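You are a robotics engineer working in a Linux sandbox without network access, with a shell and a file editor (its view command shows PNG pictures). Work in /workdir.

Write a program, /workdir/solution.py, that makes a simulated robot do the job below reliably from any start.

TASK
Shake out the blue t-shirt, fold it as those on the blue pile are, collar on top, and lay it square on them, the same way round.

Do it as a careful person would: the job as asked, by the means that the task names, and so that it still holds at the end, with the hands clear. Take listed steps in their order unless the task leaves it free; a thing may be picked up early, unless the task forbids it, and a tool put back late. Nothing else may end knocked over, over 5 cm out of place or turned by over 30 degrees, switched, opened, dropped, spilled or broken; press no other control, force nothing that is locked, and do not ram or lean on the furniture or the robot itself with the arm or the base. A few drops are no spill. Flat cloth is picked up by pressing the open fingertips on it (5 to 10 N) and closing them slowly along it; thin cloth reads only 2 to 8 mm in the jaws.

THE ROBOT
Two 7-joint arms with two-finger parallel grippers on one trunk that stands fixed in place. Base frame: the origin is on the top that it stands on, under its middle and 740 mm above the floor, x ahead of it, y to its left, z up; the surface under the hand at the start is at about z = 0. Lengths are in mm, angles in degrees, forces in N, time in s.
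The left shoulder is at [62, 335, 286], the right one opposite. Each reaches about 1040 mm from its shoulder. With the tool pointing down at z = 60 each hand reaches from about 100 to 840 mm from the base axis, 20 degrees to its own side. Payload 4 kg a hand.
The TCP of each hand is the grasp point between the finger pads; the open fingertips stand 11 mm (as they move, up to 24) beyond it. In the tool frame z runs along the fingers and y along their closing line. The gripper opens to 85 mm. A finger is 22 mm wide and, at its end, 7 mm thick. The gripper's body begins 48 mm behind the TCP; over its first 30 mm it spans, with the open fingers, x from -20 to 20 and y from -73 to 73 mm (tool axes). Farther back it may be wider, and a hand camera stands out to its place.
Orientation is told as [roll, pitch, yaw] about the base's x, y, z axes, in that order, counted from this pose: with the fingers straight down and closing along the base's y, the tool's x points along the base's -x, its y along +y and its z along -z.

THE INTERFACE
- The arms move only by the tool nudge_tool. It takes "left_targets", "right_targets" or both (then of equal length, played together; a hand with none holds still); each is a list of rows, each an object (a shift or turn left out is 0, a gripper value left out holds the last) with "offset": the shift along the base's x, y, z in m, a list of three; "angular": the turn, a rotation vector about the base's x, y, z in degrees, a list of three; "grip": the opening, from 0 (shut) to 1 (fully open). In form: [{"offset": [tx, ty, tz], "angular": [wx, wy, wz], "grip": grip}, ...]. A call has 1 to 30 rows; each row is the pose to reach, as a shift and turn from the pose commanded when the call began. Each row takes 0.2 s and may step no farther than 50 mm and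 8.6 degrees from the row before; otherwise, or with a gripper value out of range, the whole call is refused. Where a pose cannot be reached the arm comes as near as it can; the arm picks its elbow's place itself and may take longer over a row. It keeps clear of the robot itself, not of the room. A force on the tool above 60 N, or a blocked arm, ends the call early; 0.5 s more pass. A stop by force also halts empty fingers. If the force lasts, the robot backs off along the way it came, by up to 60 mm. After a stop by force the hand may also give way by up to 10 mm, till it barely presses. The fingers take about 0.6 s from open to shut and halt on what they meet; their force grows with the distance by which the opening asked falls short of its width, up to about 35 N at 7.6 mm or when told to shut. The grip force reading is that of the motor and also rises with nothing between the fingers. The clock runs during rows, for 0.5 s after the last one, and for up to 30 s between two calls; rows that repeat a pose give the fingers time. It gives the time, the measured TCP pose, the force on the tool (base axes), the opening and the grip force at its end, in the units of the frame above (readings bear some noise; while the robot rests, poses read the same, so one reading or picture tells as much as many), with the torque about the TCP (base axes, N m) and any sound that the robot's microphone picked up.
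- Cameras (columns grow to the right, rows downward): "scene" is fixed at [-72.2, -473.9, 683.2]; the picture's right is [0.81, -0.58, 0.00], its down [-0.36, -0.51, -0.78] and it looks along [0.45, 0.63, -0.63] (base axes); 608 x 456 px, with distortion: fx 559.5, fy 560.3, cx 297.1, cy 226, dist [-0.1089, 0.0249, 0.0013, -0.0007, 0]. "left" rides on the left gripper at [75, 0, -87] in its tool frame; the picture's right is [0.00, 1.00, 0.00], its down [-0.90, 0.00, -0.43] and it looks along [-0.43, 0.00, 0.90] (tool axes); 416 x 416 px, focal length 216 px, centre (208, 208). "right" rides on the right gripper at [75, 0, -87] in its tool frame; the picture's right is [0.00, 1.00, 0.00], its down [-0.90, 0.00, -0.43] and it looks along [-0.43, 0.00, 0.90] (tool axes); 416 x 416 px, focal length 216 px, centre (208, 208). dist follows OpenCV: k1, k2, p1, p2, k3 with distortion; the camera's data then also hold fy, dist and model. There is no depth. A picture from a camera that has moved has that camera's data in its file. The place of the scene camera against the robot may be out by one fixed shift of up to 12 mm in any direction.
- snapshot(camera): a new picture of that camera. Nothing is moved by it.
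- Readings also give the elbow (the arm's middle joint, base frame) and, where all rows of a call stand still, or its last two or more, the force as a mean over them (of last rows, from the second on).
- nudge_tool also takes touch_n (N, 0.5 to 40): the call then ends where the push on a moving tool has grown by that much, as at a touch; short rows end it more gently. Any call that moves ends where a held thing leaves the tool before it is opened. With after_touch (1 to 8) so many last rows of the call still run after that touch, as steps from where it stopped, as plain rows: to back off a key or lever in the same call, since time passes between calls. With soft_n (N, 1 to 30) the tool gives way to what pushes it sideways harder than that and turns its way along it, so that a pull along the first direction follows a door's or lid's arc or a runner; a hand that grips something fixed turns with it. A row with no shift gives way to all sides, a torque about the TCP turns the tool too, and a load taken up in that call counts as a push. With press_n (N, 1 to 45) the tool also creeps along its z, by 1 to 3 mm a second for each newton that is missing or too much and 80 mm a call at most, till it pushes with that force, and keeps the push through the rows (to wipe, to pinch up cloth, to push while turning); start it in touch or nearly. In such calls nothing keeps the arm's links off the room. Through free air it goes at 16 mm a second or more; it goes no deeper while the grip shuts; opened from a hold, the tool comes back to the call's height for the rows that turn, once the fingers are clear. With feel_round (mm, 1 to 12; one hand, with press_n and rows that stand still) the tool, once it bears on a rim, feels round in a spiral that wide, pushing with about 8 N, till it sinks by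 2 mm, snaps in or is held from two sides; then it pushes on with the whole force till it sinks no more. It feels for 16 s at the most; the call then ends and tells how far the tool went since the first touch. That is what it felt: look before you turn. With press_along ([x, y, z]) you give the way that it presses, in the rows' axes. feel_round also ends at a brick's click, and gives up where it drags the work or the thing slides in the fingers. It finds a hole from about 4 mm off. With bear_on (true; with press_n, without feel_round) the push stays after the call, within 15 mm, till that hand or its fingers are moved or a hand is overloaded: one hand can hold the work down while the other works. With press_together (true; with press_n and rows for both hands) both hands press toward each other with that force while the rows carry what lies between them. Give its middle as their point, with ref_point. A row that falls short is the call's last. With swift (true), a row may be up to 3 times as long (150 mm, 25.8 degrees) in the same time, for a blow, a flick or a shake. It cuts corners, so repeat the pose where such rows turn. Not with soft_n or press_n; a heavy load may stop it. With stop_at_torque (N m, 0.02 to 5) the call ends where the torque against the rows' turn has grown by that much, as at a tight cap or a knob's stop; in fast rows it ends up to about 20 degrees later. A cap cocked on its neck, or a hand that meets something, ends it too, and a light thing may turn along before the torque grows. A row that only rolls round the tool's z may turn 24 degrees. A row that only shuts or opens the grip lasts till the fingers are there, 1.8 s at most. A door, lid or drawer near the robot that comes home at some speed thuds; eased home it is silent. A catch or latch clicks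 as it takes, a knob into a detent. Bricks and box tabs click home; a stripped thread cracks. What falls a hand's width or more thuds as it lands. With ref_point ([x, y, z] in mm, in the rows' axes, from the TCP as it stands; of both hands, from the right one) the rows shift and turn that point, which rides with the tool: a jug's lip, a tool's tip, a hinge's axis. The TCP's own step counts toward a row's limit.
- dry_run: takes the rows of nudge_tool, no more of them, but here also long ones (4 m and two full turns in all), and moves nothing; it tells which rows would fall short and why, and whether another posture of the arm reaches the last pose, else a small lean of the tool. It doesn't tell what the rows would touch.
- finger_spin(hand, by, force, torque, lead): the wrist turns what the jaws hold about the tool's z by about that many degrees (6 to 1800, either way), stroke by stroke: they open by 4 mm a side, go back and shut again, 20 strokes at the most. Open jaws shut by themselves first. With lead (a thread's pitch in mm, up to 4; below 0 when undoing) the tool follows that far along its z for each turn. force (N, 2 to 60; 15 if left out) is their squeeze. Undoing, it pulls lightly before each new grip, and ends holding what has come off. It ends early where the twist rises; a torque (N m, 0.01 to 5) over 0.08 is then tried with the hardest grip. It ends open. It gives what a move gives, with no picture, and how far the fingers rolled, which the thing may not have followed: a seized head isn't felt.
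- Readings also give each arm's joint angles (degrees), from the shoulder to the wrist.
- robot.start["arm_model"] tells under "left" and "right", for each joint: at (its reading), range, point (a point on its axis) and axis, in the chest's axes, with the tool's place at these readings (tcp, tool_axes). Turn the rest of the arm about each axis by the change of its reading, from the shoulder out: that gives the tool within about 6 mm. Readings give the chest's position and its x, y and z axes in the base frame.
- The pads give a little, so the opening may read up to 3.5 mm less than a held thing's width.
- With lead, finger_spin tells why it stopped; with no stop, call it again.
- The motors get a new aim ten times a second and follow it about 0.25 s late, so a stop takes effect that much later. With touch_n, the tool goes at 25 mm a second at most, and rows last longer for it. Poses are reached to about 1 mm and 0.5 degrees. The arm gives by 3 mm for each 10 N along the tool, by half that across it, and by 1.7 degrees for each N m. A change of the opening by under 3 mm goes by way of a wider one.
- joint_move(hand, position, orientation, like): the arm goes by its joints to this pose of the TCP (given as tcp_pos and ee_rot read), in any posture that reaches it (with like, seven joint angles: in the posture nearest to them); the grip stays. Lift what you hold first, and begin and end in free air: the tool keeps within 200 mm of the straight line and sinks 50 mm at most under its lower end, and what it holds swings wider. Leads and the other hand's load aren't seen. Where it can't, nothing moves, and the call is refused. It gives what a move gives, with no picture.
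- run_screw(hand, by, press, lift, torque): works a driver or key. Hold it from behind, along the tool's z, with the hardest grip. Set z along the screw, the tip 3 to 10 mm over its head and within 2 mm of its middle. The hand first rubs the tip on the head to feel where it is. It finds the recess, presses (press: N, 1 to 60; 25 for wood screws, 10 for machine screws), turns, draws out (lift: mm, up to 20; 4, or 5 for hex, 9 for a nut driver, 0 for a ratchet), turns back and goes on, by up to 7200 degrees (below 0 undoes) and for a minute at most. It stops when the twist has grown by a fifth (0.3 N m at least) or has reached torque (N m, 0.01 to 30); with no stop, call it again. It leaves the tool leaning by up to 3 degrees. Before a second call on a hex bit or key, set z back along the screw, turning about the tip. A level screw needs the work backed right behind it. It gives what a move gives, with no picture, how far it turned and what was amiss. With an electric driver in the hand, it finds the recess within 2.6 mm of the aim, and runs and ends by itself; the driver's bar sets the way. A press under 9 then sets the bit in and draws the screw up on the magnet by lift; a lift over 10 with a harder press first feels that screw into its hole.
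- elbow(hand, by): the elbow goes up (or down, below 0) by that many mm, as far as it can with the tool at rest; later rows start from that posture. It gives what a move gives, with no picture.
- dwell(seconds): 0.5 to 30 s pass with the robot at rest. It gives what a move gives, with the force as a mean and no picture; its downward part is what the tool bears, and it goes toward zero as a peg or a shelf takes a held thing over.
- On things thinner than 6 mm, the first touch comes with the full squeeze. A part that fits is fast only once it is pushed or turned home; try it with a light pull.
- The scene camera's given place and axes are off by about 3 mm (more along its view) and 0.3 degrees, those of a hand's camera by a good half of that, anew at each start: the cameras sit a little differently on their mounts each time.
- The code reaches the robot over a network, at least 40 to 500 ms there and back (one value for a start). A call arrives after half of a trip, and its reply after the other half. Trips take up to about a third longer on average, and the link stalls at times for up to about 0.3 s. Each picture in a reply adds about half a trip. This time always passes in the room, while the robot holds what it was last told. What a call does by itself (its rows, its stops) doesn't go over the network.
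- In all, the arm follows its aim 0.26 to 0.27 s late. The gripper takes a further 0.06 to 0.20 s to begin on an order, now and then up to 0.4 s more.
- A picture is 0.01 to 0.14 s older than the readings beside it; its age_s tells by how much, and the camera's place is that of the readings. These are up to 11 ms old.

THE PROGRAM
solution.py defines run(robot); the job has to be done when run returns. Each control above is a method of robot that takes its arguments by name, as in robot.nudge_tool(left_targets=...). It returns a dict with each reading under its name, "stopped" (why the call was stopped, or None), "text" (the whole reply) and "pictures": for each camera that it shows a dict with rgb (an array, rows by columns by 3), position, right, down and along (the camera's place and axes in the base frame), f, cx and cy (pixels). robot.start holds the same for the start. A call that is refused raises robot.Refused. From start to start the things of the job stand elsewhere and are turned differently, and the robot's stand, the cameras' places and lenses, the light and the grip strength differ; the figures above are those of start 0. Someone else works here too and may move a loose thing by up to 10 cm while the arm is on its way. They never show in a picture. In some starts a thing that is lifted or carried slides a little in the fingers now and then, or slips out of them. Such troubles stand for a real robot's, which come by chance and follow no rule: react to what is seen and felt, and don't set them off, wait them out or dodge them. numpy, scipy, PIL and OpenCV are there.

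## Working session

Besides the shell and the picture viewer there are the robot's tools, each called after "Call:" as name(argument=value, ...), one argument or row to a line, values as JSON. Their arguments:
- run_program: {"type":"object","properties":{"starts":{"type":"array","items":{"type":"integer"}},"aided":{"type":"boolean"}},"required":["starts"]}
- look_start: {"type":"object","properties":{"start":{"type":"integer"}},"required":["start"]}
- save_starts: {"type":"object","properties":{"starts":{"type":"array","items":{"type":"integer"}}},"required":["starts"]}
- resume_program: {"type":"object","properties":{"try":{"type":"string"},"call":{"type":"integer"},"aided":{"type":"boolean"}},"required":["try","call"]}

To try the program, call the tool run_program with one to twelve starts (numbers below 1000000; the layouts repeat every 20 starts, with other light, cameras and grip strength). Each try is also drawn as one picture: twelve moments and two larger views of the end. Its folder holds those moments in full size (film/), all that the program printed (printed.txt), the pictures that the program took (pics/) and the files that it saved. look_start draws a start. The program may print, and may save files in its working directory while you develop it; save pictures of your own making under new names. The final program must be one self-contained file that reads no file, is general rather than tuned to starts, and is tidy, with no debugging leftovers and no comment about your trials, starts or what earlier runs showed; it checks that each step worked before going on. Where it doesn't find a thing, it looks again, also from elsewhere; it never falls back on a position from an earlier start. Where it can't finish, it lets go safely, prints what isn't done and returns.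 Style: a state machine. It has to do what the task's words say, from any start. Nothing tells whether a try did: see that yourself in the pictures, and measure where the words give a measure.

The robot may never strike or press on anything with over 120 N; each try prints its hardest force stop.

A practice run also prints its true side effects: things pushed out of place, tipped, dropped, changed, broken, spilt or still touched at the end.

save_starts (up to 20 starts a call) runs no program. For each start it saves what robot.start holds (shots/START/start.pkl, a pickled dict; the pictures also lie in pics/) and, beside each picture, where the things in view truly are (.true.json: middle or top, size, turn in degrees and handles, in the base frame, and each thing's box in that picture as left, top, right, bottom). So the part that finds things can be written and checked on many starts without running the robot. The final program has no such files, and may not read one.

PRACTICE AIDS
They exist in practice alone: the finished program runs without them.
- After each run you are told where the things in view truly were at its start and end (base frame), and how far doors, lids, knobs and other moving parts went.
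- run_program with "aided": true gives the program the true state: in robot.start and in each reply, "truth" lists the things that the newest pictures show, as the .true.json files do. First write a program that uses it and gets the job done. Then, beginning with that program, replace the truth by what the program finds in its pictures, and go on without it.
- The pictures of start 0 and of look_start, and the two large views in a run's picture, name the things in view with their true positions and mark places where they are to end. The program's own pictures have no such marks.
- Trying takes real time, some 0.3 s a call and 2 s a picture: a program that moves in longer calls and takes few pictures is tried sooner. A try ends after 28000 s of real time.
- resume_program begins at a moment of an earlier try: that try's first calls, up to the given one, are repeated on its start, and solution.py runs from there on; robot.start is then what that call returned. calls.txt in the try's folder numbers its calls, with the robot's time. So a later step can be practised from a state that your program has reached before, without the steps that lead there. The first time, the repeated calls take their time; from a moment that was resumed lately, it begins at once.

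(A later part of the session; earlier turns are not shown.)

```bash
cd /workdir && cat src/p2_vision.py; cat dev/v1.py dev/hook.py dev/show.py mk.sh
```

```text
# ---------------------------------------------------------------- seeing

CELL = 2.0
ORIGIN = np.array([-180.0, -580.0])
GRID_X, GRID_Y = np.meshgrid(np.arange(ORIGIN[0], 760, CELL),
                             np.arange(ORIGIN[1], 700, CELL), indexing='ij')

# The part of a hand camera's picture that the open fingers leave free.
PAST_FINGERS = cv2.fillPoly(np.zeros((416, 416), np.uint8), [np.array(
    [[1, 1], [414, 1], [414, 280], [345, 255], [320, 230], [274, 230], [274, 332],
     [141, 332], [141, 230], [95, 230], [70, 255], [1, 280]])], 1)

# The flat shirt: u across from its middle, v down from the tips of the collar.
SLEEVE = np.array([242.0, 120.0])
HEM = np.array([151.0, 400.0])
HALF_OUTLINE = np.array([[0, 12], [30, 10], [51, 0], [135, 44], SLEEVE, [185, 198], [153, 182], HEM])
OUTLINE = np.vstack([HALF_OUTLINE, HALF_OUTLINE[:0:-1] * [-1, 1]])
FOLDED = np.array([210.0, 180.0])
DOT_SPACING = 57.0
DOTS_TO_MIDDLE = 50.0


def disc(radius):
    size = 2 * int(round(radius / CELL)) + 1
    return cv2.getStructuringElement(cv2.MORPH_ELLIPSE, (size, size))


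def lookup(field, points, origin=ORIGIN):
    """The values of a gridded field at points given in mm."""
    index = ((points - origin) / CELL + 0.5).astype(np.intp)
    return field[np.clip(index[..., 0], 0, field.shape[0] - 1),
                 np.clip(index[..., 1], 0, field.shape[1] - 1)]


def paint(polygon, shape=GRID_X.shape, origin=ORIGIN):
    corners = np.round((np.asarray(polygon) - origin) / CELL * 8)[:, ::-1].astype(np.int32)
    return cv2.fillPoly(np.zeros(shape, np.uint8), [corners], 1, shift=3)


def signed_distance(mask):
    """The distance to the edge of a mask, below 0 inside it."""
    outside = cv2.distanceTransform(1 - mask, cv2.DIST_L2, 5)
    inside = cv2.distanceTransform(mask, cv2.DIST_L2, 5)
    return (outside - inside + mask - 0.5) * CELL


def resample(polygon, count):
    closed = np.vstack([polygon, polygon[:1]])
    run = np.r_[0, np.cumsum(np.linalg.norm(np.diff(closed, axis=0), axis=1))]
    at = np.linspace(0, run[-1], count, endpoint=False)
    return np.c_[np.interp(at, run, closed[:, 0]), np.interp(at, run, closed[:, 1])]


def rectangle(centre, angle, size):
    along = direction(angle)
    return np.array([centre + along * size[0] * a / 2 + perp(along) * size[1] * b / 2
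                     for a, b in ((1, 1), (1, -1), (-1, -1), (-1, 1))])


class Plan:
    """Hand camera pictures laid onto one level plane, as seen from above."""

    def __init__(self, pictures, height):
        blue = np.ones(GRID_X.shape, bool)
        nearest = np.full(GRID_X.shape, np.inf)
        self.rgb = np.zeros(GRID_X.shape + (3,), np.uint8)
        for picture in pictures:
            x, y, z = picture['position']
            dx, dy = (GRID_X - x).astype(np.float32), (GRID_Y - y).astype(np.float32)
            right, down, along = (dx * float(a[0]) + dy * float(a[1]) + float((height - z) * a[2])
                                  for a in (picture['right'], picture['down'], picture['along']))
            scale = float(picture['f']) / np.maximum(along, 1)
            column = right * scale + float(picture['cx'] - 0.5)
            row = down * scale + float(picture['cy'] - 0.5)
            rgb = cv2.remap(picture['rgb'], column, row, cv2.INTER_LINEAR)
            seen = cv2.remap(PAST_FINGERS, column, row, cv2.INTER_NEAREST) > 0
            blue &= (self.blueness(rgb) > 0.2) | ~seen
            distance = np.where(seen, np.hypot(dx, dy), np.inf)
            self.rgb[distance < nearest] = rgb[distance < nearest]
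            nearest = np.minimum(nearest, distance)
        self.seen = np.isfinite(nearest)
        self.blue = cv2.morphologyEx((blue & self.seen).astype(np.uint8), cv2.MORPH_OPEN, disc(2))
        red, green = self.rgb[..., 0].astype(int), self.rgb[..., 1].astype(int)
        orange = ((self.blueness(self.rgb) < -0.45) & (red > 1.55 * green)).astype(np.uint8)
        _, _, stats, centres = cv2.connectedComponentsWithStats(cv2.morphologyEx(orange, cv2.MORPH_OPEN, disc(6)))
        self.dots = [centre[::-1] * CELL + ORIGIN for centre, stat in zip(centres[1:], stats[1:])
                     if max(stat[2:4]) * CELL < 42]

    @staticmethod
    def blueness(rgb):
        soft = cv2.GaussianBlur(rgb.astype(np.float32), (0, 0), 0.7)
        return (soft[..., 2] - soft[..., 0]) / (soft[..., 2] + soft[..., 0] + 12)

    def cloth(self):
        """Blue cloth together with its print."""
        near_print = np.zeros(GRID_X.shape, bool)
        for x, y in self.dots:
            near_print |= (GRID_X - x) ** 2 + (GRID_Y - y) ** 2 < 55 ** 2
        bridged = cv2.morphologyEx(self.blue, cv2.MORPH_CLOSE, np.ones((51, 51), np.uint8))
        joined = cv2.morphologyEx(self.blue | bridged & near_print, cv2.MORPH_CLOSE, disc(2))
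        outlines, _ = cv2.findContours(joined, cv2.RETR_EXTERNAL, cv2.CHAIN_APPROX_SIMPLE)
        return cv2.drawContours(np.zeros_like(joined), outlines, -1, 1, -1)

    def wall(self):
        """The x of the dark line where the table meets the wall."""
        light = np.log(cv2.GaussianBlur(self.rgb.sum(2).astype(np.float32), (0, 0), 1) + 10)
        usable = cv2.erode((self.seen & (self.blue == 0)).astype(np.uint8), disc(8)) > 0
        usable = (usable & (np.abs(GRID_Y - 80) < 330))[2:-2]
        drop = light[:-4] - light[4:]
        xs = GRID_X[2:-2, 0]
        steps = np.array([np.median(d[u]) if x > 380 and u.sum() > 50 else 0
                          for x, d, u in zip(xs, drop, usable)])
        if steps.max() < 0.08:
            return None
        first = int(np.argmax(steps > 0.5 * steps.max()))
        return float(xs[first + np.argmax(steps[first:first + 5])])


class Shape:
    """The largest patch of a mask."""

    def __init__(self, mask):
        outlines, _ = cv2.findContours(mask, cv2.RETR_EXTERNAL, cv2.CHAIN_APPROX_NONE)
        self.area = 0.0
        if not outlines:
            return
        outline = max(outlines, key=cv2.contourArea)
        self.mask = cv2.drawContours(np.zeros_like(mask), [outline], 0, 1, -1)
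        self.area = self.mask.sum() * CELL ** 2
        self.edge = outline[:, 0, ::-1] * CELL + ORIGIN
        self.centre = np.array([GRID_X[self.mask > 0].mean(), GRID_Y[self.mask > 0].mean()])
        self.distance = signed_distance(self.mask)
        self.hull = cv2.convexHull(self.edge.astype(np.float32))

    def corners(self, bluntest=130):
        """Outer corners as (place, inward direction, angle), the sharpest first."""
        back, ahead = (np.roll(self.edge, n, 0) - self.edge for n in (11, -11))
        back /= np.linalg.norm(back, axis=1, keepdims=True) + 1e-9
        ahead /= np.linalg.norm(ahead, axis=1, keepdims=True) + 1e-9
        angles = np.degrees(np.arccos(np.clip((back * ahead).sum(1), -1, 1)))
        found = []
        for i in np.argsort(angles):
            if angles[i] > bluntest:
                break
            place, inward = self.edge[i], unit(back[i] + ahead[i])
            if (lookup(self.mask, place + 8 * inward) and all(length(place - f[0]) > 25 for f in found)
                    and cv2.pointPolygonTest(self.hull, tuple(place), True) < 15):
                found.append((place, inward, angles[i]))
        return found

    def outermost(self, toward, near=None, radius=np.inf):
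        """The point of the edge that lies farthest in a direction."""
        edge = self.edge if near is None else self.edge[np.linalg.norm(self.edge - near, axis=1) < radius]
        if not len(edge):
            return None
        reach = edge @ toward
        return edge[reach > reach.max() - 3].mean(0)


TEMPLATE_ORIGIN = np.array([-400.0, -160.0])
TEMPLATE = signed_distance(paint(OUTLINE, (400, 360), TEMPLATE_ORIGIN))
TEMPLATE_EDGE = resample(OUTLINE, 70).astype(np.float32)


class Lie:
    """How the shirt lies, taken as flat but for one straight fold.

    The figures are: the angle of the fold's normal on the shirt and its distance from the
    shirt's middle; the angle on the table from the fold to the cloth; and where on the table
    the fold's point nearest to the shirt's middle lies.
    """
    MIDDLE = np.array([0.0, 200.0], np.float32)

    def __init__(self, shape):
        self.shape = shape
        self.rim = resample(shape.edge, 90).astype(np.float32)
        guesses = np.vstack([self.guesses(a, b) for a, b in self.straight_sides()])
        errors = self.errors(guesses)
        seeds = []
        for guess in guesses[np.argsort(errors)[:60]]:
            if len(seeds) < 4 and all(np.abs(guess - s) @ [0.05, 0.02, 0.1, 0, 0] > 1 for s in seeds):
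                seeds.append(guess)
        self.error, self.figures = min((self.refine(s) for s in seeds), key=lambda r: r[0])

    def straight_sides(self):
        corners = cv2.approxPolyDP(self.shape.hull, 14, True)[:, 0]
        sides = sorted(zip(corners, np.roll(corners, -1, 0)), key=lambda s: -length(s[0] - s[1]))
        return sides[:3]

    def guesses(self, a, b):
        inward = unit(perp(b - a))
        inward *= np.sign(inward @ (self.shape.centre - a))
        along = perp(inward)
        depth, span = self.rim @ inward, self.rim @ along
        base = np.percentile(depth, 12)
        turn, offset = (g.ravel() for g in np.meshgrid(np.arange(0, 180, 5), np.arange(-250, 251, 12.5)))
        normal = direction(turn).T
        own_span = (OUTLINE - self.MIDDLE) @ perp(normal.T)
        own_depth = np.abs((OUTLINE - self.MIDDLE) @ normal.T - offset).max(0)
        likely = np.argsort(np.abs(own_depth - (depth.max() - base) - 5)
                            + 0.4 * np.abs(np.ptp(own_span, axis=0) - np.ptp(span) - 15))[:220]
        shift = (span.max() + span.min() - own_span.max(0) - own_span.min(0))[likely] / 2
        return np.vstack([np.c_[turn[likely], offset[likely], np.full(len(likely), heading(inward)),
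                                base * inward + np.outer(shift + extra, along)] for extra in (-22, 0, 22)])

    def errors(self, figures):
        """For many sets of figures, how far the outline that they give is from the one seen."""
        figures = figures.astype(np.float32)
        normal, inward = (direction(figures[:, k]).T[:, None] for k in (0, 2))
        crease, along = normal[..., ::-1] * np.float32([-1, 1]), inward[..., ::-1] * np.float32([-1, 1])
        offset, foot = figures[:, 1, None, None], figures[:, None, 3:]
        depth, span = (((self.rim - foot) * axis).sum(2, keepdims=True) for axis in (inward, along))
        halves = [lookup(TEMPLATE, self.MIDDLE + span * crease + (offset + s * depth) * normal,
                         TEMPLATE_ORIGIN) for s in (1, -1)]
        missing = np.abs(np.maximum(np.minimum(*halves), -depth[..., 0]))
        own_depth, own_span = (((TEMPLATE_EDGE - self.MIDDLE) * axis).sum(2, keepdims=True)
                               for axis in (normal, crease))
        beyond = lookup(self.shape.distance, foot + own_span * along + np.abs(own_depth - offset) * inward)
        return np.minimum(missing, 30).mean(1) + np.clip(beyond, 0, 30).mean(1)

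    def refine(self, figures):
        random = np.random.default_rng(0)
        spread = np.array([5.0, 12, 3, 10, 10])
        for _ in range(9):
            tries = np.vstack([figures, figures + random.normal(size=(110, 5)) * spread])
            errors = self.errors(tries)
            figures = tries[np.argmin(errors)]
            spread *= 0.72
        return float(errors.min()), figures

    def beyond_fold(self, point):
        """How far a point of the shirt is from the fold; the sign tells its half."""
        return (point - self.MIDDLE) @ direction(self.figures[0]) - self.figures[1]

    def place(self, point):
        """Where a point of the shirt lies on the table."""
        inward = direction(self.figures[2])
        span = (point - self.MIDDLE) @ perp(direction(self.figures[0]))
        return self.figures[3:] + span * perp(inward) + abs(self.beyond_fold(point)) * inward

    def bareness(self, point):
        """How far a point of the shirt lies from the cloth of the other half."""
        mirrored = point - 2 * self.beyond_fold(point) * direction(self.figures[0])
        return float(lookup(TEMPLATE, mirrored, TEMPLATE_ORIGIN))


class Stack:
    """A folded shirt seen from above: its middle and the heading of its collar."""

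    def __init__(self, centre, angle):
        self.centre, self.angle = centre, angle

    def outline(self, margin=0.0):
        return rectangle(self.centre, self.angle, FOLDED + 2 * margin)


def find_stacks(plan):
    """The folded shirts that show their print, with the collar end beyond it."""
    chest = np.array(list(itertools.product(range(65, 120, 8), range(-70, 71, 10))))
    rim = resample(rectangle(np.zeros(2), 0, (66, 118)), 40)
    stacks = []
    for a, b in itertools.permutations(plan.dots, 2):
        middle, along = (a + b) / 2, unit(perp(b - a))
        axes = np.array([along, perp(along)])
        if (abs(length(b - a) - DOT_SPACING) < 9 and lookup(plan.blue, middle + rim @ axes).mean() < 0.25
                and lookup(plan.blue | ~plan.seen, middle + chest @ axes).mean() > 0.8
                and lookup(plan.blue, middle - chest @ axes).mean() < 0.6):
            stacks.append(Stack(middle + DOTS_TO_MIDDLE * along, heading(along)))
    return stacks


STATES='prepare survey pick_up hang_and_drag take_tail spread lay_out fold_second_side fold_in_half place check recover'.split()
LIMIT=290; MISHAPS=3
def variant():
    global JAWS,BITE,TAIL_BITE,SHAKE,CARRY_END
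    i=K%20; i=[0,1,2,3,4,5,6,7,8,9,12,13].index(i)
    JAWS,BITE=[(34,30),(44,34),(28,30)][i%3]
    TAIL_BITE=[8,14][i//3%2]
    SHAKE=np.array([[0,-85.],[100,-35]][i//6])
    CARRY_END=[1,-1][i%2]
    note('VARIANT',JAWS,BITE,TAIL_BITE,SHAKE,CARRY_END)

# ======== development hook
import time, os, pickle, functools, traceback
def note(*a):
    with open('log.txt','a') as fh: print(*a,file=fh)
K=int(os.getcwd().split('start')[-1].split('_')[0]) if 'start' in os.getcwd() else 0
CUR={'state':'','n':0,'k':0,'w':time.time(),'cpu':time.process_time(),'job':None}
class Spy:
    def __init__(s,r): s.r=r; s.start=r.start; s.Refused=r.Refused
    def __getattr__(s,name):
        def call(**kw):
            cpu=time.process_time()-CUR['cpu']; w=time.time()
            try: l=getattr(s.r,name)(**kw)
            except s.Refused as e:
                note('REFUSED',name,e); raise
            CUR['n']+=1; CUR['cpu']=time.process_time()
            if name=='snapshot': return l
            if l.get('t',0)>LIMIT: raise SystemExit
            if name=='dry_run': note('   dry',l['text'][:600]); return l
            f=lambda v:' '.join(f'{a:.0f}' for a in v)
            n=len(kw.get('left_targets',kw.get('right_targets',[])))
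            o=f"{CUR['n']} [{CUR['state']}] {name[:5]}{n}{''.join(k[0].upper() for k in ('press_n','touch_n','swift') if k in kw)} t={l['t']} w={time.time()-w:.0f} c={cpu:.1f}"
            for h in HANDS:
                o+=f" | {h[0].upper()} {f(l[h+'_tcp_pos'])} r {f(l[h+'_ee_rot'])} F {f(l[h+'_force'])} o={l[h+'_opening']} q {f(l[h+'_joint angles'])}"
            extra=[x for x in l['text'].split('\n') if x and not x.startswith(('t:','left_','right_','chest','stopped')) and 'joints allow' not in x]
            note(o+(' STOP '+l['stopped'][:130] if l['stopped'] else '')+''.join('\n   !! '+x[:300] for x in extra))
            return l
        return call
def wrapm(cls,name,before=None,after=None):
    f=getattr(cls,name)
    @functools.wraps(f)
    def g(s,*a,**k):
        if before: before(s,*a,**k)
        try: r=f(s,*a,**k)
        except Mishap as e: note('MISHAP in',name,e); raise
        if after: after(s,r,*a,**k)
        return r
    setattr(cls,name,g)
def flush_pic():
    if 'im' in CUR: cv2.imwrite(f"o{CUR['k']}.png",CUR['im'])
def label(t):
    if 'im' in CUR:
        CUR['row']+=1; cv2.putText(CUR['im'],t,(112,22+14*CUR['row']+40),0,.42,(0,0,255),1); flush_pic()
def after_look(s,r,*a,**k):
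    CUR['k']+=1; CUR['row']=0
    pickle.dump(dict(pictures=s.pictures,pose=s.arms.pose,done=s.done,holder=s.holder,wall=s.arms.wall,n=CUR['n'],along=s.along,pile=s.pile and (s.pile.centre,s.pile.angle)),open(f"look{CUR['k']}.pkl",'wb'))
    CUR['im']=im=canvas(s.table if s.done!='placed' else Plan(s.pictures,55))
    if s.pile: poly(im,s.pile.outline(),(0,255,0))
    note('LOOK',CUR['k'],'call',CUR['n'],'wall',s.arms.wall,'pile',s.pile and (s.pile.centre.round(),round(s.pile.angle,1)),'area',s.shape and s.shape.area)
    flush_pic()
def after_lie(s,r,*a):
    note('LIE',round(s.error,1),s.figures.round())
    if 'im' in CUR: draw_lie(CUR['im'],s); label(f'err {s.error:.1f} {s.figures[:2].round()}')
def before_pinch(s,hold):
    note('PINCH room',round(hold.route.room),'cost',round(hold.route.cost,1),{h:p.round().tolist() for h,p in hold.down.items()})
    if 'im' in CUR:
        for h,g in hold.grips.items():
            d=direction(hold.down[h][5]+90)
            poly(CUR['im'],[g.start-d*g.jaws/2,g.start+d*g.jaws/2],(0,255,255) if h=='left' else (255,0,255),False)
        flush_pic()
def entering(name):
    def f(s,*a,**k):
        CUR['state']=name; note('==',name)
        if name!='survey': label(name)
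    return f
def shots(*cams):
    def f(s,*a,**k):
        if CUR['state'] in SHOT_STATES:
            for c in cams: s.robot.snapshot(camera=c)
    return f
SHOT_STATES=('lay_out','fold_second_side','fold_in_half','place','spread')
wrapm(Job,'look',after=after_look); wrapm(Lie,'__init__',after=after_lie); wrapm(Job,'pinch',before_pinch)
wrapm(Job,'check_hold',after=shots('scene'))
wrapm(Job,'let_go',before=shots('left','right')); wrapm(Job,'shake',before=shots('left','right'))
def count(s):
    CUR['m']=CUR.get('m',0)+1
    if CUR['m']>MISHAPS: raise SystemExit
wrapm(Job,'recover',count)
for _n in STATES: wrapm(Job,_n,entering(_n))
def run(robot):
    variant()
    job=Job(Spy(robot)); CUR['job']=job
    try:
        if 'resume' in globals(): resume(job)
        job.run()
    except SystemExit: note('LIMIT')
    except Exception:
        note(traceback.format_exc()); raise
def px(p):
    return int(round(GRID_X.shape[1]-1-(p[1]-ORIGIN[1])/CELL)), int(round(GRID_X.shape[0]-1-(p[0]-ORIGIN[0])/CELL))
def canvas(plan):
    im=plan.rgb[::-1,::-1,::-1].astype(np.float32)
    g=200/max(60,np.percentile(im.max(2)[plan.seen[::-1,::-1]],80))
    return np.clip(255*(im*g/255)**.8,0,255).astype(np.uint8).copy()
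def poly(im,P,c,closed=True): cv2.polylines(im,[np.array([px(p) for p in P])],closed,c,1,cv2.LINE_AA)
def draw_lie(im,lie):
    pts=resample(OUTLINE,300); W=[lie.place(p) for p in pts]
    for i,p in enumerate(pts):
        if i%2==0: cv2.circle(im,px(W[i]),0,(0,255,255) if lie.beyond_fold(p)>0 else (0,0,255),-1)
#!/bin/bash
cd /workdir
if [ -z "$1" ]; then cat src/p0_head.py src/p1_motion.py src/p2_vision.py src/p3_task.py > solution.py
else cat src/p0_head.py src/p1_motion.py src/p2_vision.py src/p3_task.py dev/show.py dev/$1.py dev/hook.py > solution.py; fi
python -m py_compile solution.py; date
```

```bash
cd /workdir && cat dev/grid.py dev/mont.py; ls runs/006_start24 runs/006_start24/pics | head -100; cut -c1-260 runs/006_start24/log.txt | sed -n 1,200p
```

```text
import sys,cv2,numpy as np,glob,os,re
# usage: grid.py out run scale starts...
out,run,sc=sys.argv[1],sys.argv[2],float(sys.argv[3])
rows=[]
for s in sys.argv[4:]:
    d=sorted(glob.glob(f'runs/{run}_start{s}')+glob.glob(f'runs/{run}_start{s}_*'))[0]
    fs=sorted(glob.glob(f'{d}/o*.png'),key=lambda f:int(re.findall(r'\d+',os.path.basename(f))[0]))
    ims=[]
    for f in fs:
        i=cv2.imread(f)[60:375,110:500]; i=cv2.resize(i,None,fx=sc,fy=sc,interpolation=cv2.INTER_AREA if sc<1 else cv2.INTER_CUBIC)
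        cv2.putText(i,f'{s} {os.path.basename(f)[:-4]}',(3,i.shape[0]-5),0,.5,(0,0,255),1); ims.append(i)
    n=int(1980/ims[0].shape[1])
    for k in range(0,len(ims),n): rows.append(np.hstack(ims[k:k+n]))
w=max(r.shape[1] for r in rows)
cv2.imwrite(out,np.vstack([np.pad(r,((0,0),(0,w-r.shape[1]),(0,0))) for r in rows]),[cv2.IMWRITE_JPEG_QUALITY,90])
import sys,cv2,numpy as np,glob,os
# usage: mont.py out cols height files...
out,cols,H=sys.argv[1],int(sys.argv[2]),int(sys.argv[3])
ims=[]
for f in sys.argv[4:]:
    i=cv2.imread(f); i=cv2.resize(i,(int(i.shape[1]*H/i.shape[0]),H),interpolation=cv2.INTER_CUBIC if H>i.shape[0] else cv2.INTER_AREA)
    parts=f.split('/'); lab=os.path.basename(f)[:-4]
    for p in parts:
        if '_start' in p: lab=p.replace('_start','s')+' '+lab
    cv2.putText(i,lab,(3,14),0,.45,(0,0,255),1); ims.append(i)
rows=[np.hstack(ims[i:i+cols]) for i in range(0,len(ims),cols)]
w=max(r.shape[1] for r in rows)
cv2.imwrite(out,np.vstack([np.pad(r,((0,0),(0,w-r.shape[1]),(0,0))) for r in rows]),[cv2.IMWRITE_JPEG_QUALITY,92])
runs/006_start24:
calls.txt
film
film.png
log.txt
look1.pkl
look2.pkl
look3.pkl
look4.pkl
look5.pkl
look6.pkl
look7.pkl
look8.pkl
look9.pkl
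o1.png
o2.png
o3.png
o4.png
o5.png
o6.png
o7.png
o8.png
o9.png
pics
printed.txt
solution.py

runs/006_start24/pics:
000_left.json
000_left.png
000_right.json
000_right.png
000_scene.json
000_scene.png
005_left.json
005_left.png
006_right.json
006_right.png
018_right.json
018_right.png
031_left.json
031_left.png
038_scene.json
038_scene.png
040_left.json
040_left.png
041_right.json
041_right.png
043_scene.json
043_scene.png
045_scene.json
045_scene.png
046_left.json
046_left.png
047_right.json
047_right.png
051_left.json
051_left.png
052_right.json
052_right.png
056_scene.json
056_scene.png
059_left.json
059_left.png
060_right.json
060_right.png
063_scene.json
063_scene.png
067_scene.json
067_scene.png
068_left.json
068_left.png
069_right.json
069_right.png
074_left.json
074_left.png
075_right.json
075_right.png
088_right.json
088_right.png
099_left.json
099_left.png
105_scene.json
105_scene.png
107_left.json
107_left.png
108_right.json
108_right.png
110_scene.json
110_scene.png
112_scene.json
112_scene.png
113_left.json
113_left.png
114_right.json
114_right.png
117_left.json
117_left.png
118_right.json
118_right.png
VARIANT 44 34 14 [  0. -85.] 1
== prepare
1 [prepare] nudge9 t=3.4 w=4 c=0.1 | L 364 96 352 r 0 0 0 F 0 1 0 o=85.2 q 23 11 -18 87 3 83 139 | R 239 -250 423 r -0 -0 0 F -1 0 0 o=84.9 q 106 38 147 99 -22 112 -142
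2 [prepare] joint0 t=19.7 w=18 c=0.0 | L 364 96 352 r 0 0 0 F 1 0 -1 o=85.2 q 23 11 -18 87 3 83 139 | R 240 -250 423 r 0 -0 0 F 0 -0 0 o=84.9 q 19 -16 -3 98 -1 98 158
== survey
3 [survey] nudge4 t=22.0 w=4 c=0.0 | L 296 173 478 r 0 0 0 F -0 1 0 o=85.2 q 17 -2 -15 77 -1 105 148 | R 296 -175 478 r 0 0 -0 F -1 0 -0 o=84.9 q 22 -2 -10 77 -1 105 148
LOOK 1 call 5 wall 628.0 pile (array([ 404., -362.]), 2.0) area 21516.0
== pick_up
PINCH room 58 cost 0.4 {'left': [274.0, 103.0, 8.0, -0.0, 0.0, 137.0]}
6 [pick_up] nudge23 t=28.6 w=21 c=0.7 | L 274 105 39 r 0 -0 137 F 0 -0 1 o=41.4 q 39 31 -10 131 16 19 -20 | R 390 -490 352 r -0 0 -50 F 0 -0 0 o=42.5 q -8 8 22 90 -3 83 160
7 [pick_up] nudge9P t=33.6 w=177 c=0.0 | L 274 105 28 r 0 -0 137 F -1 -1 6 o=1.8 q 40 33 -8 132 16 16 -20 | R 389 -490 352 r -0 0 -50 F -0 0 -1 o=42.5 q -8 8 22 90 -3 83 160
== hang_and_drag
8 [hang_and_drag] nudge1 t=34.5 w=35 c=0.0 | L 274 105 28 r 0 -0 137 F 0 -0 7 o=1.8 q 40 33 -8 132 16 16 -20 | R 389 -490 353 r 0 -0 -50 F -1 0 0 o=42.5 q -8 7 22 91 -3 82 159
9 [hang_and_drag] nudge21 t=39.6 w=131 c=0.0 | L 423 -149 553 r -29 14 42 F -0 -0 -1 o=1.8 q 31 28 -39 37 12 88 76 | R 389 -490 353 r 0 -0 -50 F -0 0 0 o=42.5 q -8 7 22 91 -3 82 159
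10 [hang_and_drag] nudge5S t=42.4 w=52 c=0.0 | L 424 -148 550 r -29 14 42 F 0 0 -1 o=1.8 q 30 27 -39 38 11 88 76 | R 389 -490 353 r 0 -0 -50 F 0 0 0 o=42.5 q -8 7 22 91 -3 82 159
11 [hang_and_drag] nudge18 t=47.5 w=110 c=0.0 | L 429 335 39 r -8 7 45 F 0 0 1 o=1.8 q -30 39 -28 120 16 27 127 | R 389 -490 353 r 0 -0 -50 F -0 0 0 o=42.5 q -8 7 22 91 -3 82 159
== take_tail
12 [take_tail] nudge10 t=50.3 w=48 c=0.0 | L 429 335 39 r -7 7 45 F -0 -0 1 o=1.8 q -30 39 -28 120 16 27 127 | R 297 -87 480 r -0 0 0 F -0 -1 -0 o=85.1 q 30 6 -18 69 2 106 133
LOOK 2 call 13 wall 628.0 pile (array([ 404., -361.]), 1.7) area 51696.0
PINCH room 55 cost 0.4 {'right': [323.0, -85.0, 5.0, -0.0, -0.0, -130.0]}
14 [take_tail] nudge22 t=56.2 w=111 c=0.3 | L 428 335 39 r -7 7 45 F 0 -1 0 o=1.8 q -30 39 -28 120 16 27 127 | R 321 -90 33 r -0 -0 -130 F -0 -1 0 o=44.0 q 40 34 -3 124 4 22 4
15 [take_tail] nudge9P t=59.9 w=97 c=0.0 | L 428 335 39 r -7 7 45 F 0 0 0 o=1.8 q -30 39 -28 120 16 27 127 | R 321 -89 27 r -0 0 -130 F 1 0 6 o=2.7 q 40 35 -3 124 4 21 4
16 [take_tail] nudge11 t=64.2 w=113 c=0.0 | L 430 335 167 r -7 7 45 F 0 -1 0 o=43.7 q -39 25 -40 111 7 50 132 | R 321 -89 27 r -0 0 -130 F 1 0 5 o=2.7 q 40 35 -3 124 4 21 4
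== hang_and_drag
17 [hang_and_drag] nudge6 t=66.1 w=47 c=0.0 | L 389 490 354 r -0 0 50 F -0 -0 -0 o=43.7 q -56 10 -36 89 6 83 150 | R 321 -89 27 r -0 0 -130 F 0 1 5 o=2.7 q 40 35 -3 124 4 21 4
18 [hang_and_drag] nudge21 t=71.2 w=112 c=0.0 | L 389 490 354 r 0 0 50 F 1 0 -0 o=43.7 q -56 10 -36 89 6 83 150 | R 419 284 547 r 43 13 -40 F -0 1 -1 o=2.7 q 48 30 -25 40 15 67 69
19 [hang_and_drag] nudge5S t=73.7 w=37 c=0.0 | L 389 490 354 r 0 0 50 F 1 -1 0 o=43.7 q -56 10 -36 89 6 83 150 | R 421 285 550 r 43 13 -40 F -1 0 0 o=2.7 q 50 30 -21 39 12 67 70
20 [hang_and_drag] nudge18 t=78.0 w=68 c=0.0 | L 389 490 354 r 0 0 50 F 0 -0 -0 o=43.7 q -56 10 -36 89 6 83 150 | R 429 -174 41 r 7 7 -44 F 0 -1 -1 o=2.7 q -1 38 -22 118 9 23 111
== take_tail
21 [take_tail] nudge8 t=80.5 w=51 c=0.0 | L 294 250 478 r 0 -0 -0 F -0 1 0 o=85.1 q -42 -11 -44 81 -8 107 176 | R 429 -173 41 r 7 7 -44 F 0 1 1 o=2.7 q -0 38 -22 118 9 23 110
LOOK 3 call 22 wall 628.0 pile (array([ 404., -361.]), 1.7) area 47396.0
PINCH room 55 cost 0.4 {'left': [364.0, 245.0, 5.0, -0.0, 0.0, 138.0]}
23 [take_tail] nudge23 t=86.4 w=130 c=0.3 | L 365 244 33 r 0 -0 138 F 0 -1 -1 o=44.1 q -2 35 -23 130 37 22 -11 | R 429 -173 41 r 7 7 -44 F 1 1 0 o=2.7 q -0 38 -22 118 9 23 110
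24 [take_tail] nudge9P t=90.8 w=120 c=0.0 | L 366 244 27 r -0 0 138 F 1 -1 5 o=3.6 q 0 35 -21 130 39 20 -12 | R 429 -173 41 r 7 7 -44 F -0 1 0 o=2.7 q -0 38 -22 118 9 23 110
== spread
25 [spread] nudge13 t=94.2 w=134 c=0.1 | L 378 264 451 r 0 -0 129 F -0 -0 0 o=3.6 q -28 5 -44 77 3 100 36 | R 379 -149 451 r 6 8 -53 F 0 0 0 o=2.7 q -4 6 -30 75 -6 95 100
26 [spread] nudge5T t=97.2 w=103 c=0.0 | L 378 312 453 r -0 -0 129 F 0 -2 -1 o=3.6 q -34 3 -39 78 2 100 46 | R 379 -194 454 r 2 2 -54 F 0 3 -1 o=2.7 q -4 6 -29 74 1 99 102 STOP stopped in row 5 (left hand): the force on the tool changed by as much as was asked
28 [spread] nudge1 t=98.4 w=43 c=0.0 | L 378 306 453 r -0 -0 129 F 0 -1 -0 o=3.6 q -33 3 -39 77 2 100 44 | R 378 -185 453 r -0 0 -54 F 1 2 0 o=2.7 q -1 8 -31 73 4 101 98
31 [spread] nudge5S t=101.1 w=82 c=0.0 | L 378 304 448 r -0 -0 129 F 1 -2 -0 o=3.6 q -30 3 -37 78 2 99 45 | R 376 -187 451 r -0 0 -54 F 0 2 -1 o=2.7 q -1 7 -30 74 4 101 98
33 [spread] nudge18 t=105.7 w=150 c=0.0 | L 526 305 34 r 0 0 129 F 0 -1 1 o=3.6 q -14 46 -26 101 30 40 22 | R 527 -186 36 r 0 -0 -54 F 1 1 2 o=2.7 q 4 46 -20 97 23 41 90
37 [spread] nudge11 t=109.7 w=47 c=0.0 | L 525 306 166 r 0 0 129 F 0 -0 -1 o=44.8 q -19 34 -35 94 22 59 29 | R 527 -185 163 r 0 0 -54 F 0 1 0 o=44.6 q 0 35 -26 90 17 59 95
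== survey
38 [survey] nudge19 t=114.2 w=5 c=0.0 | L 296 176 477 r -0 -0 0 F 0 0 0 o=85.3 q -48 -7 -68 77 -7 105 158 | R 294 -175 481 r -0 -0 0 F -0 1 0 o=85.2 q -12 -3 -42 76 -1 106 150
LOOK 4 call 40 wall 628.0 pile (array([ 404., -361.]), 1.7) area 75720.0
LIE 9.4 [  47.   30. -184.  575.   46.]
== lay_out
PINCH room 15 cost 11.4 {'left': [337.0, -54.0, 4.0, -0.0, 0.0, 133.0], 'right': [540.0, -177.0, 4.0, -0.0, -0.0, -94.0]}
41 [lay_out] nudge22 t=121.0 w=17 c=0.9 | L 338 -56 34 r 0 0 133 F -0 -0 -0 o=44.4 q -88 -70 -101 99 -72 77 50 | R 542 -175 32 r 0 0 -94 F -0 -1 0 o=44.0 q 8 47 -16 94 18 42 54
42 [lay_out] nudge9P t=123.6 w=66 c=0.0 | L 355 -43 27 r 0 0 133 F -2 -1 6 o=3.6 q -91 -71 -102 99 -73 76 53 | R 542 -176 28 r 0 0 -94 F -1 -0 7 o=3.8 q 8 48 -16 94 18 41 53
44 [lay_out] nudge17 t=128.4 w=130 c=0.1 | L 260 226 498 r -0 10 180 F -0 -0 -1 o=3.6 q -55 -28 -36 84 -21 109 12 | R 495 219 407 r 27 6 -56 F -0 -0 -0 o=3.6 q 43 38 -27 44 24 74 61
45 [lay_out] nudge1T t=129.7 w=29 c=0.0 | L 248 227 502 r 0 10 180 F 1 1 0 o=3.6 q -53 -30 -33 84 -21 110 13 | R 508 220 409 r 28 6 -56 F -2 0 -0 o=3.6 q 43 40 -26 40 24 75 62
48 [lay_out] nudge5S t=133.3 w=70 c=0.0 | L 251 227 504 r 0 10 180 F 1 -0 -1 o=3.6 q -54 -29 -34 83 -21 111 13 | R 510 222 406 r 28 6 -56 F -0 1 0 o=3.6 q 46 39 -18 41 18 74 64
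50 [lay_out] nudge21 t=139.3 w=136 c=0.1 | L 252 -212 116 r 10 0 180 F -0 0 -0 o=3.6 q -80 -57 -113 84 -63 70 -24 | R 518 -158 48 r 6 8 -58 F -1 -1 -1 o=3.6 q 0 44 -22 100 9 35 99
51 [lay_out] nudge12 t=142.5 w=86 c=0.1 | L 252 -11 40 r 10 0 -180 F 1 0 1 o=3.6 q -86 -49 -118 124 -76 51 18 | R 515 -110 37 r 5 9 -57 F -2 0 1 o=3.6 q 7 46 -21 97 9 36 94
55 [lay_out] nudge11 t=146.3 w=57 c=0.0 | L 253 -11 168 r 10 0 -180 F 0 0 -0 o=44.3 q -74 -38 -100 116 -53 63 -2 | R 516 -111 167 r 5 8 -57 F -1 -0 0 o=44.0 q 5 34 -23 90 5 54 96
== survey
56 [survey] nudge23 t=151.8 w=3 c=0.0 | L 288 154 442 r -1 1 21 F 0 0 -1 o=85.1 q -53 13 -106 84 12 99 108 | R 320 -166 444 r 1 0 -7 F -1 -1 1 o=85.2 q -5 0 -36 82 -1 98 142
57 [survey] nudge3 t=153.1 w=2 c=0.0 | L 295 175 479 r 0 -0 0 F 1 -0 -0 o=85.1 q -46 17 -107 76 17 108 124 | R 294 -175 478 r 0 0 0 F 0 -1 0 o=85.2 q -5 -3 -35 77 -2 105 150
60 [survey] nudge3 t=155.5 w=2 c=0.3 | L 240 251 422 r -0 -0 0 F 0 0 -1 o=85.1 q -68 31 -136 98 22 104 114 | R 294 -175 478 r 0 0 0 F -0 -0 1 o=85.2 q -5 -2 -35 77 -2 105 150
61 [survey] joint0 t=162.2 w=5 c=0.0 | L 240 250 423 r -0 0 0 F -0 0 -0 o=85.1 q 17 -16 -4 98 -1 98 159 | R 294 -175 478 r 0 0 0 F 0 -0 0 o=85.2 q -5 -2 -35 77 -2 105 150
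LOOK 5 call 61 wall 628.0 pile (array([ 404., -361.]), 1.8) area 62440.0
LIE 21.4 [ 174.   15.   96.  375. -128.]
== pick_up
PINCH room 58 cost 0.1 {'left': [202.0, -131.0, 8.0, 0.0, 0.0, 32.0]}
62 [pick_up] nudge14 t=166.2 w=8 c=0.5 | L 200 -135 38 r 0 0 32 F 1 1 -0 o=41.7 q 60 46 -21 97 22 42 57 | R 389 -490 352 r 0 -0 -50 F 0 1 0 o=41.7 q -29 7 -4 90 1 82 155
63 [pick_up] nudge9P t=175.3 w=105 c=0.0 | L 201 -136 26 r 0 -0 32 F -0 2 8 o=6.0 q 61 47 -20 97 23 40 56 | R 389 -490 352 r 0 -0 -50 F 0 0 0 o=41.7 q -29 7 -4 90 1 82 155
== hang_and_drag
64 [hang_and_drag] nudge1 t=176.3 w=12 c=0.0 | L 201 -136 26 r 0 -0 32 F -0 0 5 o=6.0 q 61 47 -20 97 23 40 56 | R 391 -491 352 r -0 0 -50 F -0 -0 1 o=41.7 q -29 8 -4 89 0 83 156
65 [hang_and_drag] nudge16 t=180.4 w=52 c=0.0 | L 424 -148 552 r -29 14 42 F -0 1 -1 o=5.6 q 34 26 -29 37 5 88 79 | R 391 -491 352 r -0 0 -50 F 1 -0 1 o=41.7 q -29 8 -4 89 0 83 156
66 [hang_and_drag] nudge5S t=183.9 w=38 c=0.0 | L 422 -151 554 r -29 14 41 F -1 0 -0 o=5.6 q 35 26 -29 37 5 88 79 | R 391 -491 352 r -0 0 -50 F 0 0 0 o=41.7 q -29 8 -4 89 0 83 156
67 [hang_and_drag] nudge18 t=188.3 w=91 c=0.0 | L 426 335 38 r -8 7 44 F -0 0 1 o=4.0 q -24 37 -20 121 3 25 141 | R 391 -491 352 r -0 0 -50 F 0 0 0 o=41.7 q -29 8 -4 89 0 83 156
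== take_tail
68 [take_tail] nudge10 t=191.2 w=63 c=0.0 | L 427 335 39 r -8 7 44 F -1 -0 2 o=4.0 q -24 37 -19 120 3 25 141 | R 294 -89 479 r 0 -0 -0 F 0 0 0 o=85.4 q 12 7 -40 69 5 105 129
LOOK 6 call 69 wall 628.0 pile (array([ 404., -361.]), 1.5) area 51080.0
PINCH room 55 cost 0.3 {'right': [455.0, -27.0, 5.0, -0.0, -0.0, -111.0]}
70 [take_tail] nudge19 t=196.2 w=109 c=0.2 | L 427 335 39 r -8 7 44 F 0 1 1 o=4.0 q -24 37 -19 120 3 25 141 | R 455 -27 35 r 0 0 -110 F -0 0 -1 o=44.9 q 29 46 -13 95 14 41 20
71 [take_tail] nudge9P t=204.5 w=231 c=0.0 | L 427 335 39 r -8 7 44 F -1 -0 1 o=4.0 q -24 37 -19 120 3 25 141 | R 455 -27 26 r 0 0 -110 F 1 0 5 o=3.0 q 30 46 -12 96 15 39 20
72 [take_tail] nudge11 t=208.0 w=107 c=0.0 | L 427 335 168 r -8 7 44 F 1 0 0 o=43.8 q -29 21 -26 112 -2 49 141 | R 455 -27 26 r 0 0 -110 F -1 0 6 o=3.0 q 30 46 -12 96 15 39 20
== hang_and_drag
73 [hang_and_drag] nudge6 t=209.9 w=49 c=0.0 | L 391 488 353 r 0 0 50 F -0 1 0 o=43.8 q -42 9 -19 89 3 83 153 | R 455 -27 26 r 0 0 -110 F 0 -0 6 o=3.0 q 30 46 -12 96 15 39 20
74 [hang_and_drag] nudge18 t=214.3 w=136 c=0.0 | L 392 488 352 r 0 0 50 F -1 1 -0 o=43.8 q -42 9 -19 89 3 83 152 | R 418 285 548 r 43 13 -40 F 0 -0 -1 o=3.0 q 47 32 -31 38 20 69 67
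75 [hang_and_drag] nudge5S t=216.8 w=57 c=0.0 | L 392 488 352 r 0 0 50 F 1 -0 0 o=43.8 q -42 9 -19 89 3 83 152 | R 419 283 547 r 43 13 -40 F 0 1 -1 o=3.0 q 47 31 -28 40 17 67 69
76 [hang_and_drag] nudge18 t=221.4 w=116 c=0.0 | L 392 487 352 r 0 0 50 F 0 1 1 o=43.8 q -42 9 -19 89 3 83 152 | R 428 -173 40 r 7 7 -45 F -0 0 0 o=2.7 q -4 39 -27 118 17 24 102
== take_tail
77 [take_tail] nudge8 t=223.7 w=44 c=0.0 | L 295 253 478 r 0 -0 0 F 1 0 0 o=85.0 q -25 -9 -33 81 -5 106 170 | R 429 -173 39 r 7 7 -45 F -1 -1 1 o=2.7 q -4 40 -27 118 17 24 102
LOOK 7 call 78 wall 628.0 pile (array([ 404., -361.]), 1.5) area 55028.0
PINCH room 55 cost 0.0 {'left': [471.0, 257.0, 5.0, 0.0, 0.0, 50.0]}
79 [take_tail] nudge12 t=227.5 w=62 c=0.3 | L 471 258 34 r 0 0 50 F 0 1 -1 o=44.0 q -5 41 -22 111 26 33 96 | R 429 -173 39 r 7 7 -45 F -1 0 0 o=2.7 q -4 40 -27 118 17 24 102
80 [take_tail] nudge9P t=231.2 w=74 c=0.0 | L 471 258 27 r -0 0 50 F -0 1 4 o=2.5 q -5 42 -21 111 27 32 96 | R 429 -173 39 r 7 7 -45 F -0 0 0 o=2.7 q -4 40 -27 118 17 24 102
== spread
81 [spread] nudge13 t=234.6 w=74 c=0.1 | L 377 270 452 r -0 -0 56 F 0 0 -1 o=2.5 q -21 3 -33 78 1 100 112 | R 379 -154 451 r 8 6 -39 F -0 0 -0 o=2.7 q -16 7 -42 75 -4 95 114
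82 [spread] nudge4T t=237.6 w=53 c=0.0 | L 378 317 452 r 0 0 55 F -0 -3 -1 o=2.5 q -25 2 -29 78 1 100 121 | R 378 -197 454 r 2 1 -40 F -1 3 -0 o=2.7 q -15 7 -42 74 3 100 114 STOP stopped in row 4 (left hand): the force on the tool changed by as much as was ask
84 [spread] nudge1 t=238.8 w=17 c=0.0 | L 378 310 453 r -0 -0 56 F 0 -1 -0 o=2.5 q -24 2 -29 78 1 100 120 | R 378 -190 453 r -0 -0 -39 F 0 2 -1 o=2.7 q -11 8 -43 73 6 101 111
87 [spread] nudge5S t=241.5 w=50 c=0.0 | L 379 312 453 r -0 -0 56 F 0 -1 1 o=2.5 q -23 2 -27 78 1 100 120 | R 374 -192 455 r -0 -0 -39 F 0 1 -1 o=2.7 q -11 7 -41 73 5 101 112
89 [spread] nudge18 t=246.2 w=103 c=0.1 | L 529 308 37 r 0 0 55 F 0 -2 0 o=2.5 q -11 44 -21 100 23 40 102 | R 528 -191 37 r -0 0 -39 F 0 2 0 o=2.7 q -1 48 -28 96 30 44 99
93 [spread] nudge11 t=250.0 w=41 c=0.0 | L 528 309 166 r 0 -0 55 F 1 -0 -0 o=44.1 q -15 33 -27 94 17 58 107 | R 528 -191 166 r 0 0 -39 F -0 0 -0 o=44.1 q -5 37 -35 90 23 61 105
== survey
94 [survey] nudge10 t=252.7 w=3 c=0.0 | L 295 178 478 r -0 0 0 F 0 -1 -0 o=85.3 q -18 -3 -45 77 -2 105 152 | R 296 -176 477 r 0 -0 0 F -0 0 0 o=85.3 q -22 -3 -50 77 -2 105 152
LOOK 8 call 96 wall 628.0 pile (array([ 404., -361.]), 1.8) area 74764.0
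LIE 7.2 [ 43.  30. 180. 550.  60.]
== lay_out
PINCH room 15 cost 11.4 {'left': [329.0, -47.0, 4.0, 0.0, -0.0, -46.0], 'right': [542.0, -179.0, 4.0, 0.0, -0.0, -90.0]}
97 [lay_out] nudge16 t=258.6 w=10 c=1.4 | L 331 -50 33 r 0 0 -47 F 0 1 0 o=44.4 q 29 51 -41 101 44 46 134 | R 542 -178 36 r 0 0 -90 F -0 1 -0 o=44.5 q 3 48 -23 93 24 44 53
98 [lay_out] nudge9P t=261.1 w=60 c=0.0 | L 348 -36 26 r 0 0 -47 F -1 -0 5 o=5.2 q 27 51 -41 101 46 46 136 | R 542 -177 28 r 0 0 -90 F -1 0 6 o=3.5 q 4 49 -23 94 25 43 53
100 [lay_out] nudge17 t=266.5 w=139 c=0.1 | L 264 234 500 r -10 0 -0 F 0 1 -1 o=4.8 q -18 -12 -19 82 -15 110 174 | R 496 217 407 r 28 4 -52 F -1 0 -0 o=3.1 q 41 39 -32 43 29 75 63
101 [lay_out] nudge1T t=267.7 w=29 c=0.0 | L 252 230 502 r -10 -0 0 F 3 1 -2 o=4.8 q -14 -14 -16 82 -15 110 172 | R 507 220 409 r 28 4 -52 F -4 -1 -0 o=3.1 q 41 40 -32 41 29 76 65
104 [lay_out] nudge5S t=270.6 w=54 c=0.0 | L 251 236 499 r -10 -0 0 F 2 0 -2 o=4.8 q 21 -14 6 84 -9 107 162 | R 506 219 412 r 28 4 -52 F -3 -0 -0 o=3.1 q 40 40 -35 41 31 76 64
106 [lay_out] nudge21 t=275.9 w=145 c=0.1 | L 252 -214 114 r -10 -0 -0 F 2 1 -1 o=4.8 q 58 42 -19 85 13 45 101 | R 516 -157 47 r 6 8 -52 F -3 0 1 o=3.1 q -7 47 -34 100 25 37 90
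107 [lay_out] nudge12 t=279.1 w=103 c=0.1 | L 251 -11 39 r -10 0 0 F 2 -1 1 o=4.8 q 44 35 -16 125 16 13 107 | R 517 -110 40 r 6 8 -52 F -3 0 1 o=3.1 q -0 49 -33 97 25 37 85
111 [lay_out] nudge11 t=283.6 w=48 c=0.0 | L 253 -11 167 r -10 0 0 F 0 1 0 o=44.4 q 31 20 -31 116 8 38 114 | R 519 -109 168 r 6 8 -52 F -1 -0 0 o=44.0 q -4 38 -40 89 18 56 89
== survey
112 [survey] nudge9 t=286.9 w=4 c=0.0 | L 293 175 480 r 0 -0 0 F -1 0 0 o=84.8 q 9 -3 -23 77 -1 105 148 | R 293 -177 482 r 0 0 0 F 0 -0 -0 o=85.4 q -29 -4 -55 76 -4 106 153
LOOK 9 call 114 wall 628.0 pile (array([ 404., -362.]), 2.0) area 52052.0
== pick_up
PINCH room 58 cost 0.1 {'left': [213.0, -121.0, 8.0, 0.0, 0.0, 35.0]}
LIMIT
```

View /workdir/start0/pics/000_scene.png

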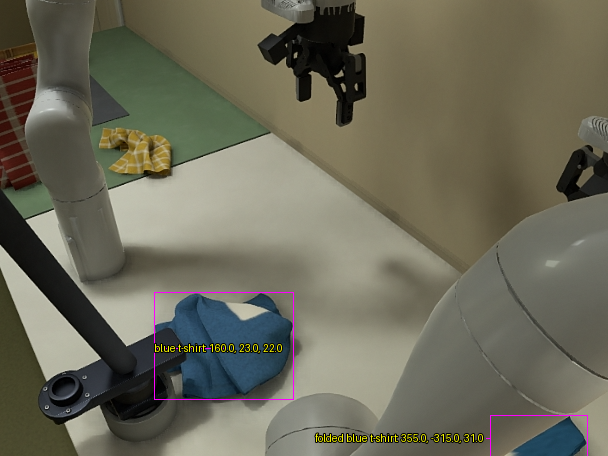

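```bash
cd /workdir && d=runs/006_start24/pics; python dev/mont.py pics/m.jpg 4 400 $d/056_scene.png $d/059_left.png $d/060_right.png $d/063_scene.png $d/067_scene.png $d/068_left.png $d/069_right.png runs/006_start24/o4.png runs/006_start24/o5.png; for s in 20 22 23 25 26 28 32 33; do echo $s; grep -E "^(LOOK|LIE|== lay|MISHAP)" runs/006_start$s/log.txt | sed -E 's/wall.*area/area/' | tr '\n' ';'; echo; done
```

```text
20
LOOK 1 call 5 area 22480.0;LOOK 2 call 13 area 62740.0;LOOK 3 call 22 area 55656.0;LOOK 4 call 40 area 68432.0;LIE 10.7 [ 176.   -6. -179.  515.   74.];== lay_out;LOOK 5 call 61 area 72760.0;LIE 19.2 [  25.   72.   93.  307. -142.];LOOK 6 call 69 area 45608.0;LOOK 7 call 78 area 51340.0;MISHAP in spread stopped in row 3 (left hand): the held thing left the tool; the commanded pose is now the measured one;LOOK 8 call 90 area 48860.0;
22
LOOK 1 call 3 area 20976.0;LOOK 2 call 11 area 28216.0;MISHAP in check_hold the right hand has no cloth;MISHAP in pinch the right hand has no cloth;MISHAP in take_tail the right hand has no cloth;LOOK 3 call 20 area 28128.0;LOOK 4 call 29 area 50732.0;LOOK 5 call 40 area 53448.0;LOOK 6 call 58 area 78392.0;LIE 9.4 [  43.   37. -178.  550.  131.];== lay_out;LOOK 7 call 76 area 82608.0;LIE 10.9 [ 178.   43.   91.  332. -124.];== lay_out;LOOK 8 call 94 area 71452.0;LIE 18.7 [ 172.  -44.   86.  385. -116.];MISHAP in shake stopped in row 2 (left hand): the held thing left the tool; the commanded pose is now the measured one;MISHAP in hang_and_drag stopped in row 2 (left hand): the held thing left the tool; the commanded pose is now the measured one;LOOK 9 call 106 area 15112.0;
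23
LOOK 1 call 5 area 18672.0;LOOK 2 call 13 area 56092.0;LOOK 3 call 22 area 46764.0;LOOK 4 call 42 area 62952.0;LIE 15.4 [ 174.    8. -183.  574.   74.];== lay_out;LOOK 5 call 61 area 71860.0;LIE 14.7 [ -20.  -39.   97.  358. -153.];LOOK 6 call 69 area 50232.0;LOOK 7 call 78 area 62432.0;LOOK 8 call 96 area 50432.0;LOOK 9 call 104 area 32600.0;
25
LOOK 1 call 3 area 19724.0;LOOK 2 call 11 area 38272.0;LOOK 3 call 20 area 35228.0;LOOK 4 call 40 area 72984.0;LIE 9.6 [  43.   25. -179.  545.   76.];== lay_out;LOOK 5 call 61 area 59020.0;LOOK 6 call 69 area 53332.0;LOOK 7 call 78 area 42168.0;LOOK 8 call 96 area 78152.0;LIE 7.4 [ 45.  32. 180. 541.  64.];== lay_out;LOOK 9 call 114 area 76992.0;LIE 13.6 [  20.   30. -135.  433.   64.];== lay_out;
26
LOOK 1 call 3 area 21560.0;LOOK 2 call 11 area 45168.0;LOOK 3 call 20 area 46120.0;LOOK 4 call 38 area 94588.0;LIE 7.5 [ 37.  72. 177. 550.  98.];== lay_out;LOOK 5 call 59 area 80560.0;LIE 14.2 [ 183.  -31.   90.  346. -130.];== lay_out;LOOK 6 call 77 area 84084.0;LIE 13.3 [ 179.   61.   89.  336. -137.];== lay_out;LOOK 7 call 97 area 76772.0;LIE 17.1 [  19.  -38.   83.  339. -121.];== lay_out;
28
LOOK 1 call 3 area 21292.0;LOOK 2 call 11 area 54156.0;LOOK 3 call 20 area 42080.0;LOOK 4 call 40 area 87364.0;LIE 7.7 [  44.   52. -178.  565.   77.];== lay_out;LOOK 5 call 58 area 53548.0;LOOK 6 call 66 area 56776.0;LOOK 7 call 75 area 57840.0;LOOK 8 call 93 area 78180.0;LIE 7.8 [ 45.  28. 177. 555.  67.];== lay_out;LOOK 9 call 114 area 52984.0;
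32
LOOK 1 call 3 area 18456.0;LOOK 2 call 11 area 43164.0;LOOK 3 call 20 area 47832.0;LOOK 4 call 38 area 68508.0;LIE 11.8 [ 52.  18. 181. 572. 140.];== lay_out;MISHAP in lay_out stopped in row 2 (left hand): the held thing left the tool; the commanded pose is now the measured one;LOOK 5 call 51 area 50572.0;LOOK 6 call 69 area 51896.0;LOOK 7 call 87 area 73708.0;LIE 14.5 [147.  32.  66. 398.  49.];LOOK 8 call 105 area 86120.0;LIE 18.1 [113. -73. -65. 376. 253.];
33
LOOK 1 call 3 area 20240.0;LOOK 2 call 11 area 51808.0;LOOK 3 call 20 area 55948.0;LOOK 4 call 40 area 75532.0;LIE 8.2 [  48.   16. -176.  483.  147.];== lay_out;MISHAP in shake stopped in row 1 (left hand): the held thing left the tool; the commanded pose is now the measured one;MISHAP in lay_out stopped in row 1 (left hand): the held thing left the tool; the commanded pose is now the measured one;LOOK 5 call 56 area 53640.0;LOOK 6 call 74 area 72408.0;LIE 9.5 [ 49.  10. 178. 465. 120.];== lay_out;LOOK 7 call 95 area 63256.0;LIE 15.6 [  59.  -22.   86.  381. -139.];MISHAP in check_hold the left hand has no cloth;MISHAP in pinch the left hand has no cloth;MISHAP in pick_up the left hand has no cloth;LOOK 8 call 104 area 63820.0;LIE 15.6 [  56.  -25.   87.  388. -138.];LOOK 9 call 112 area 51680.0;
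```

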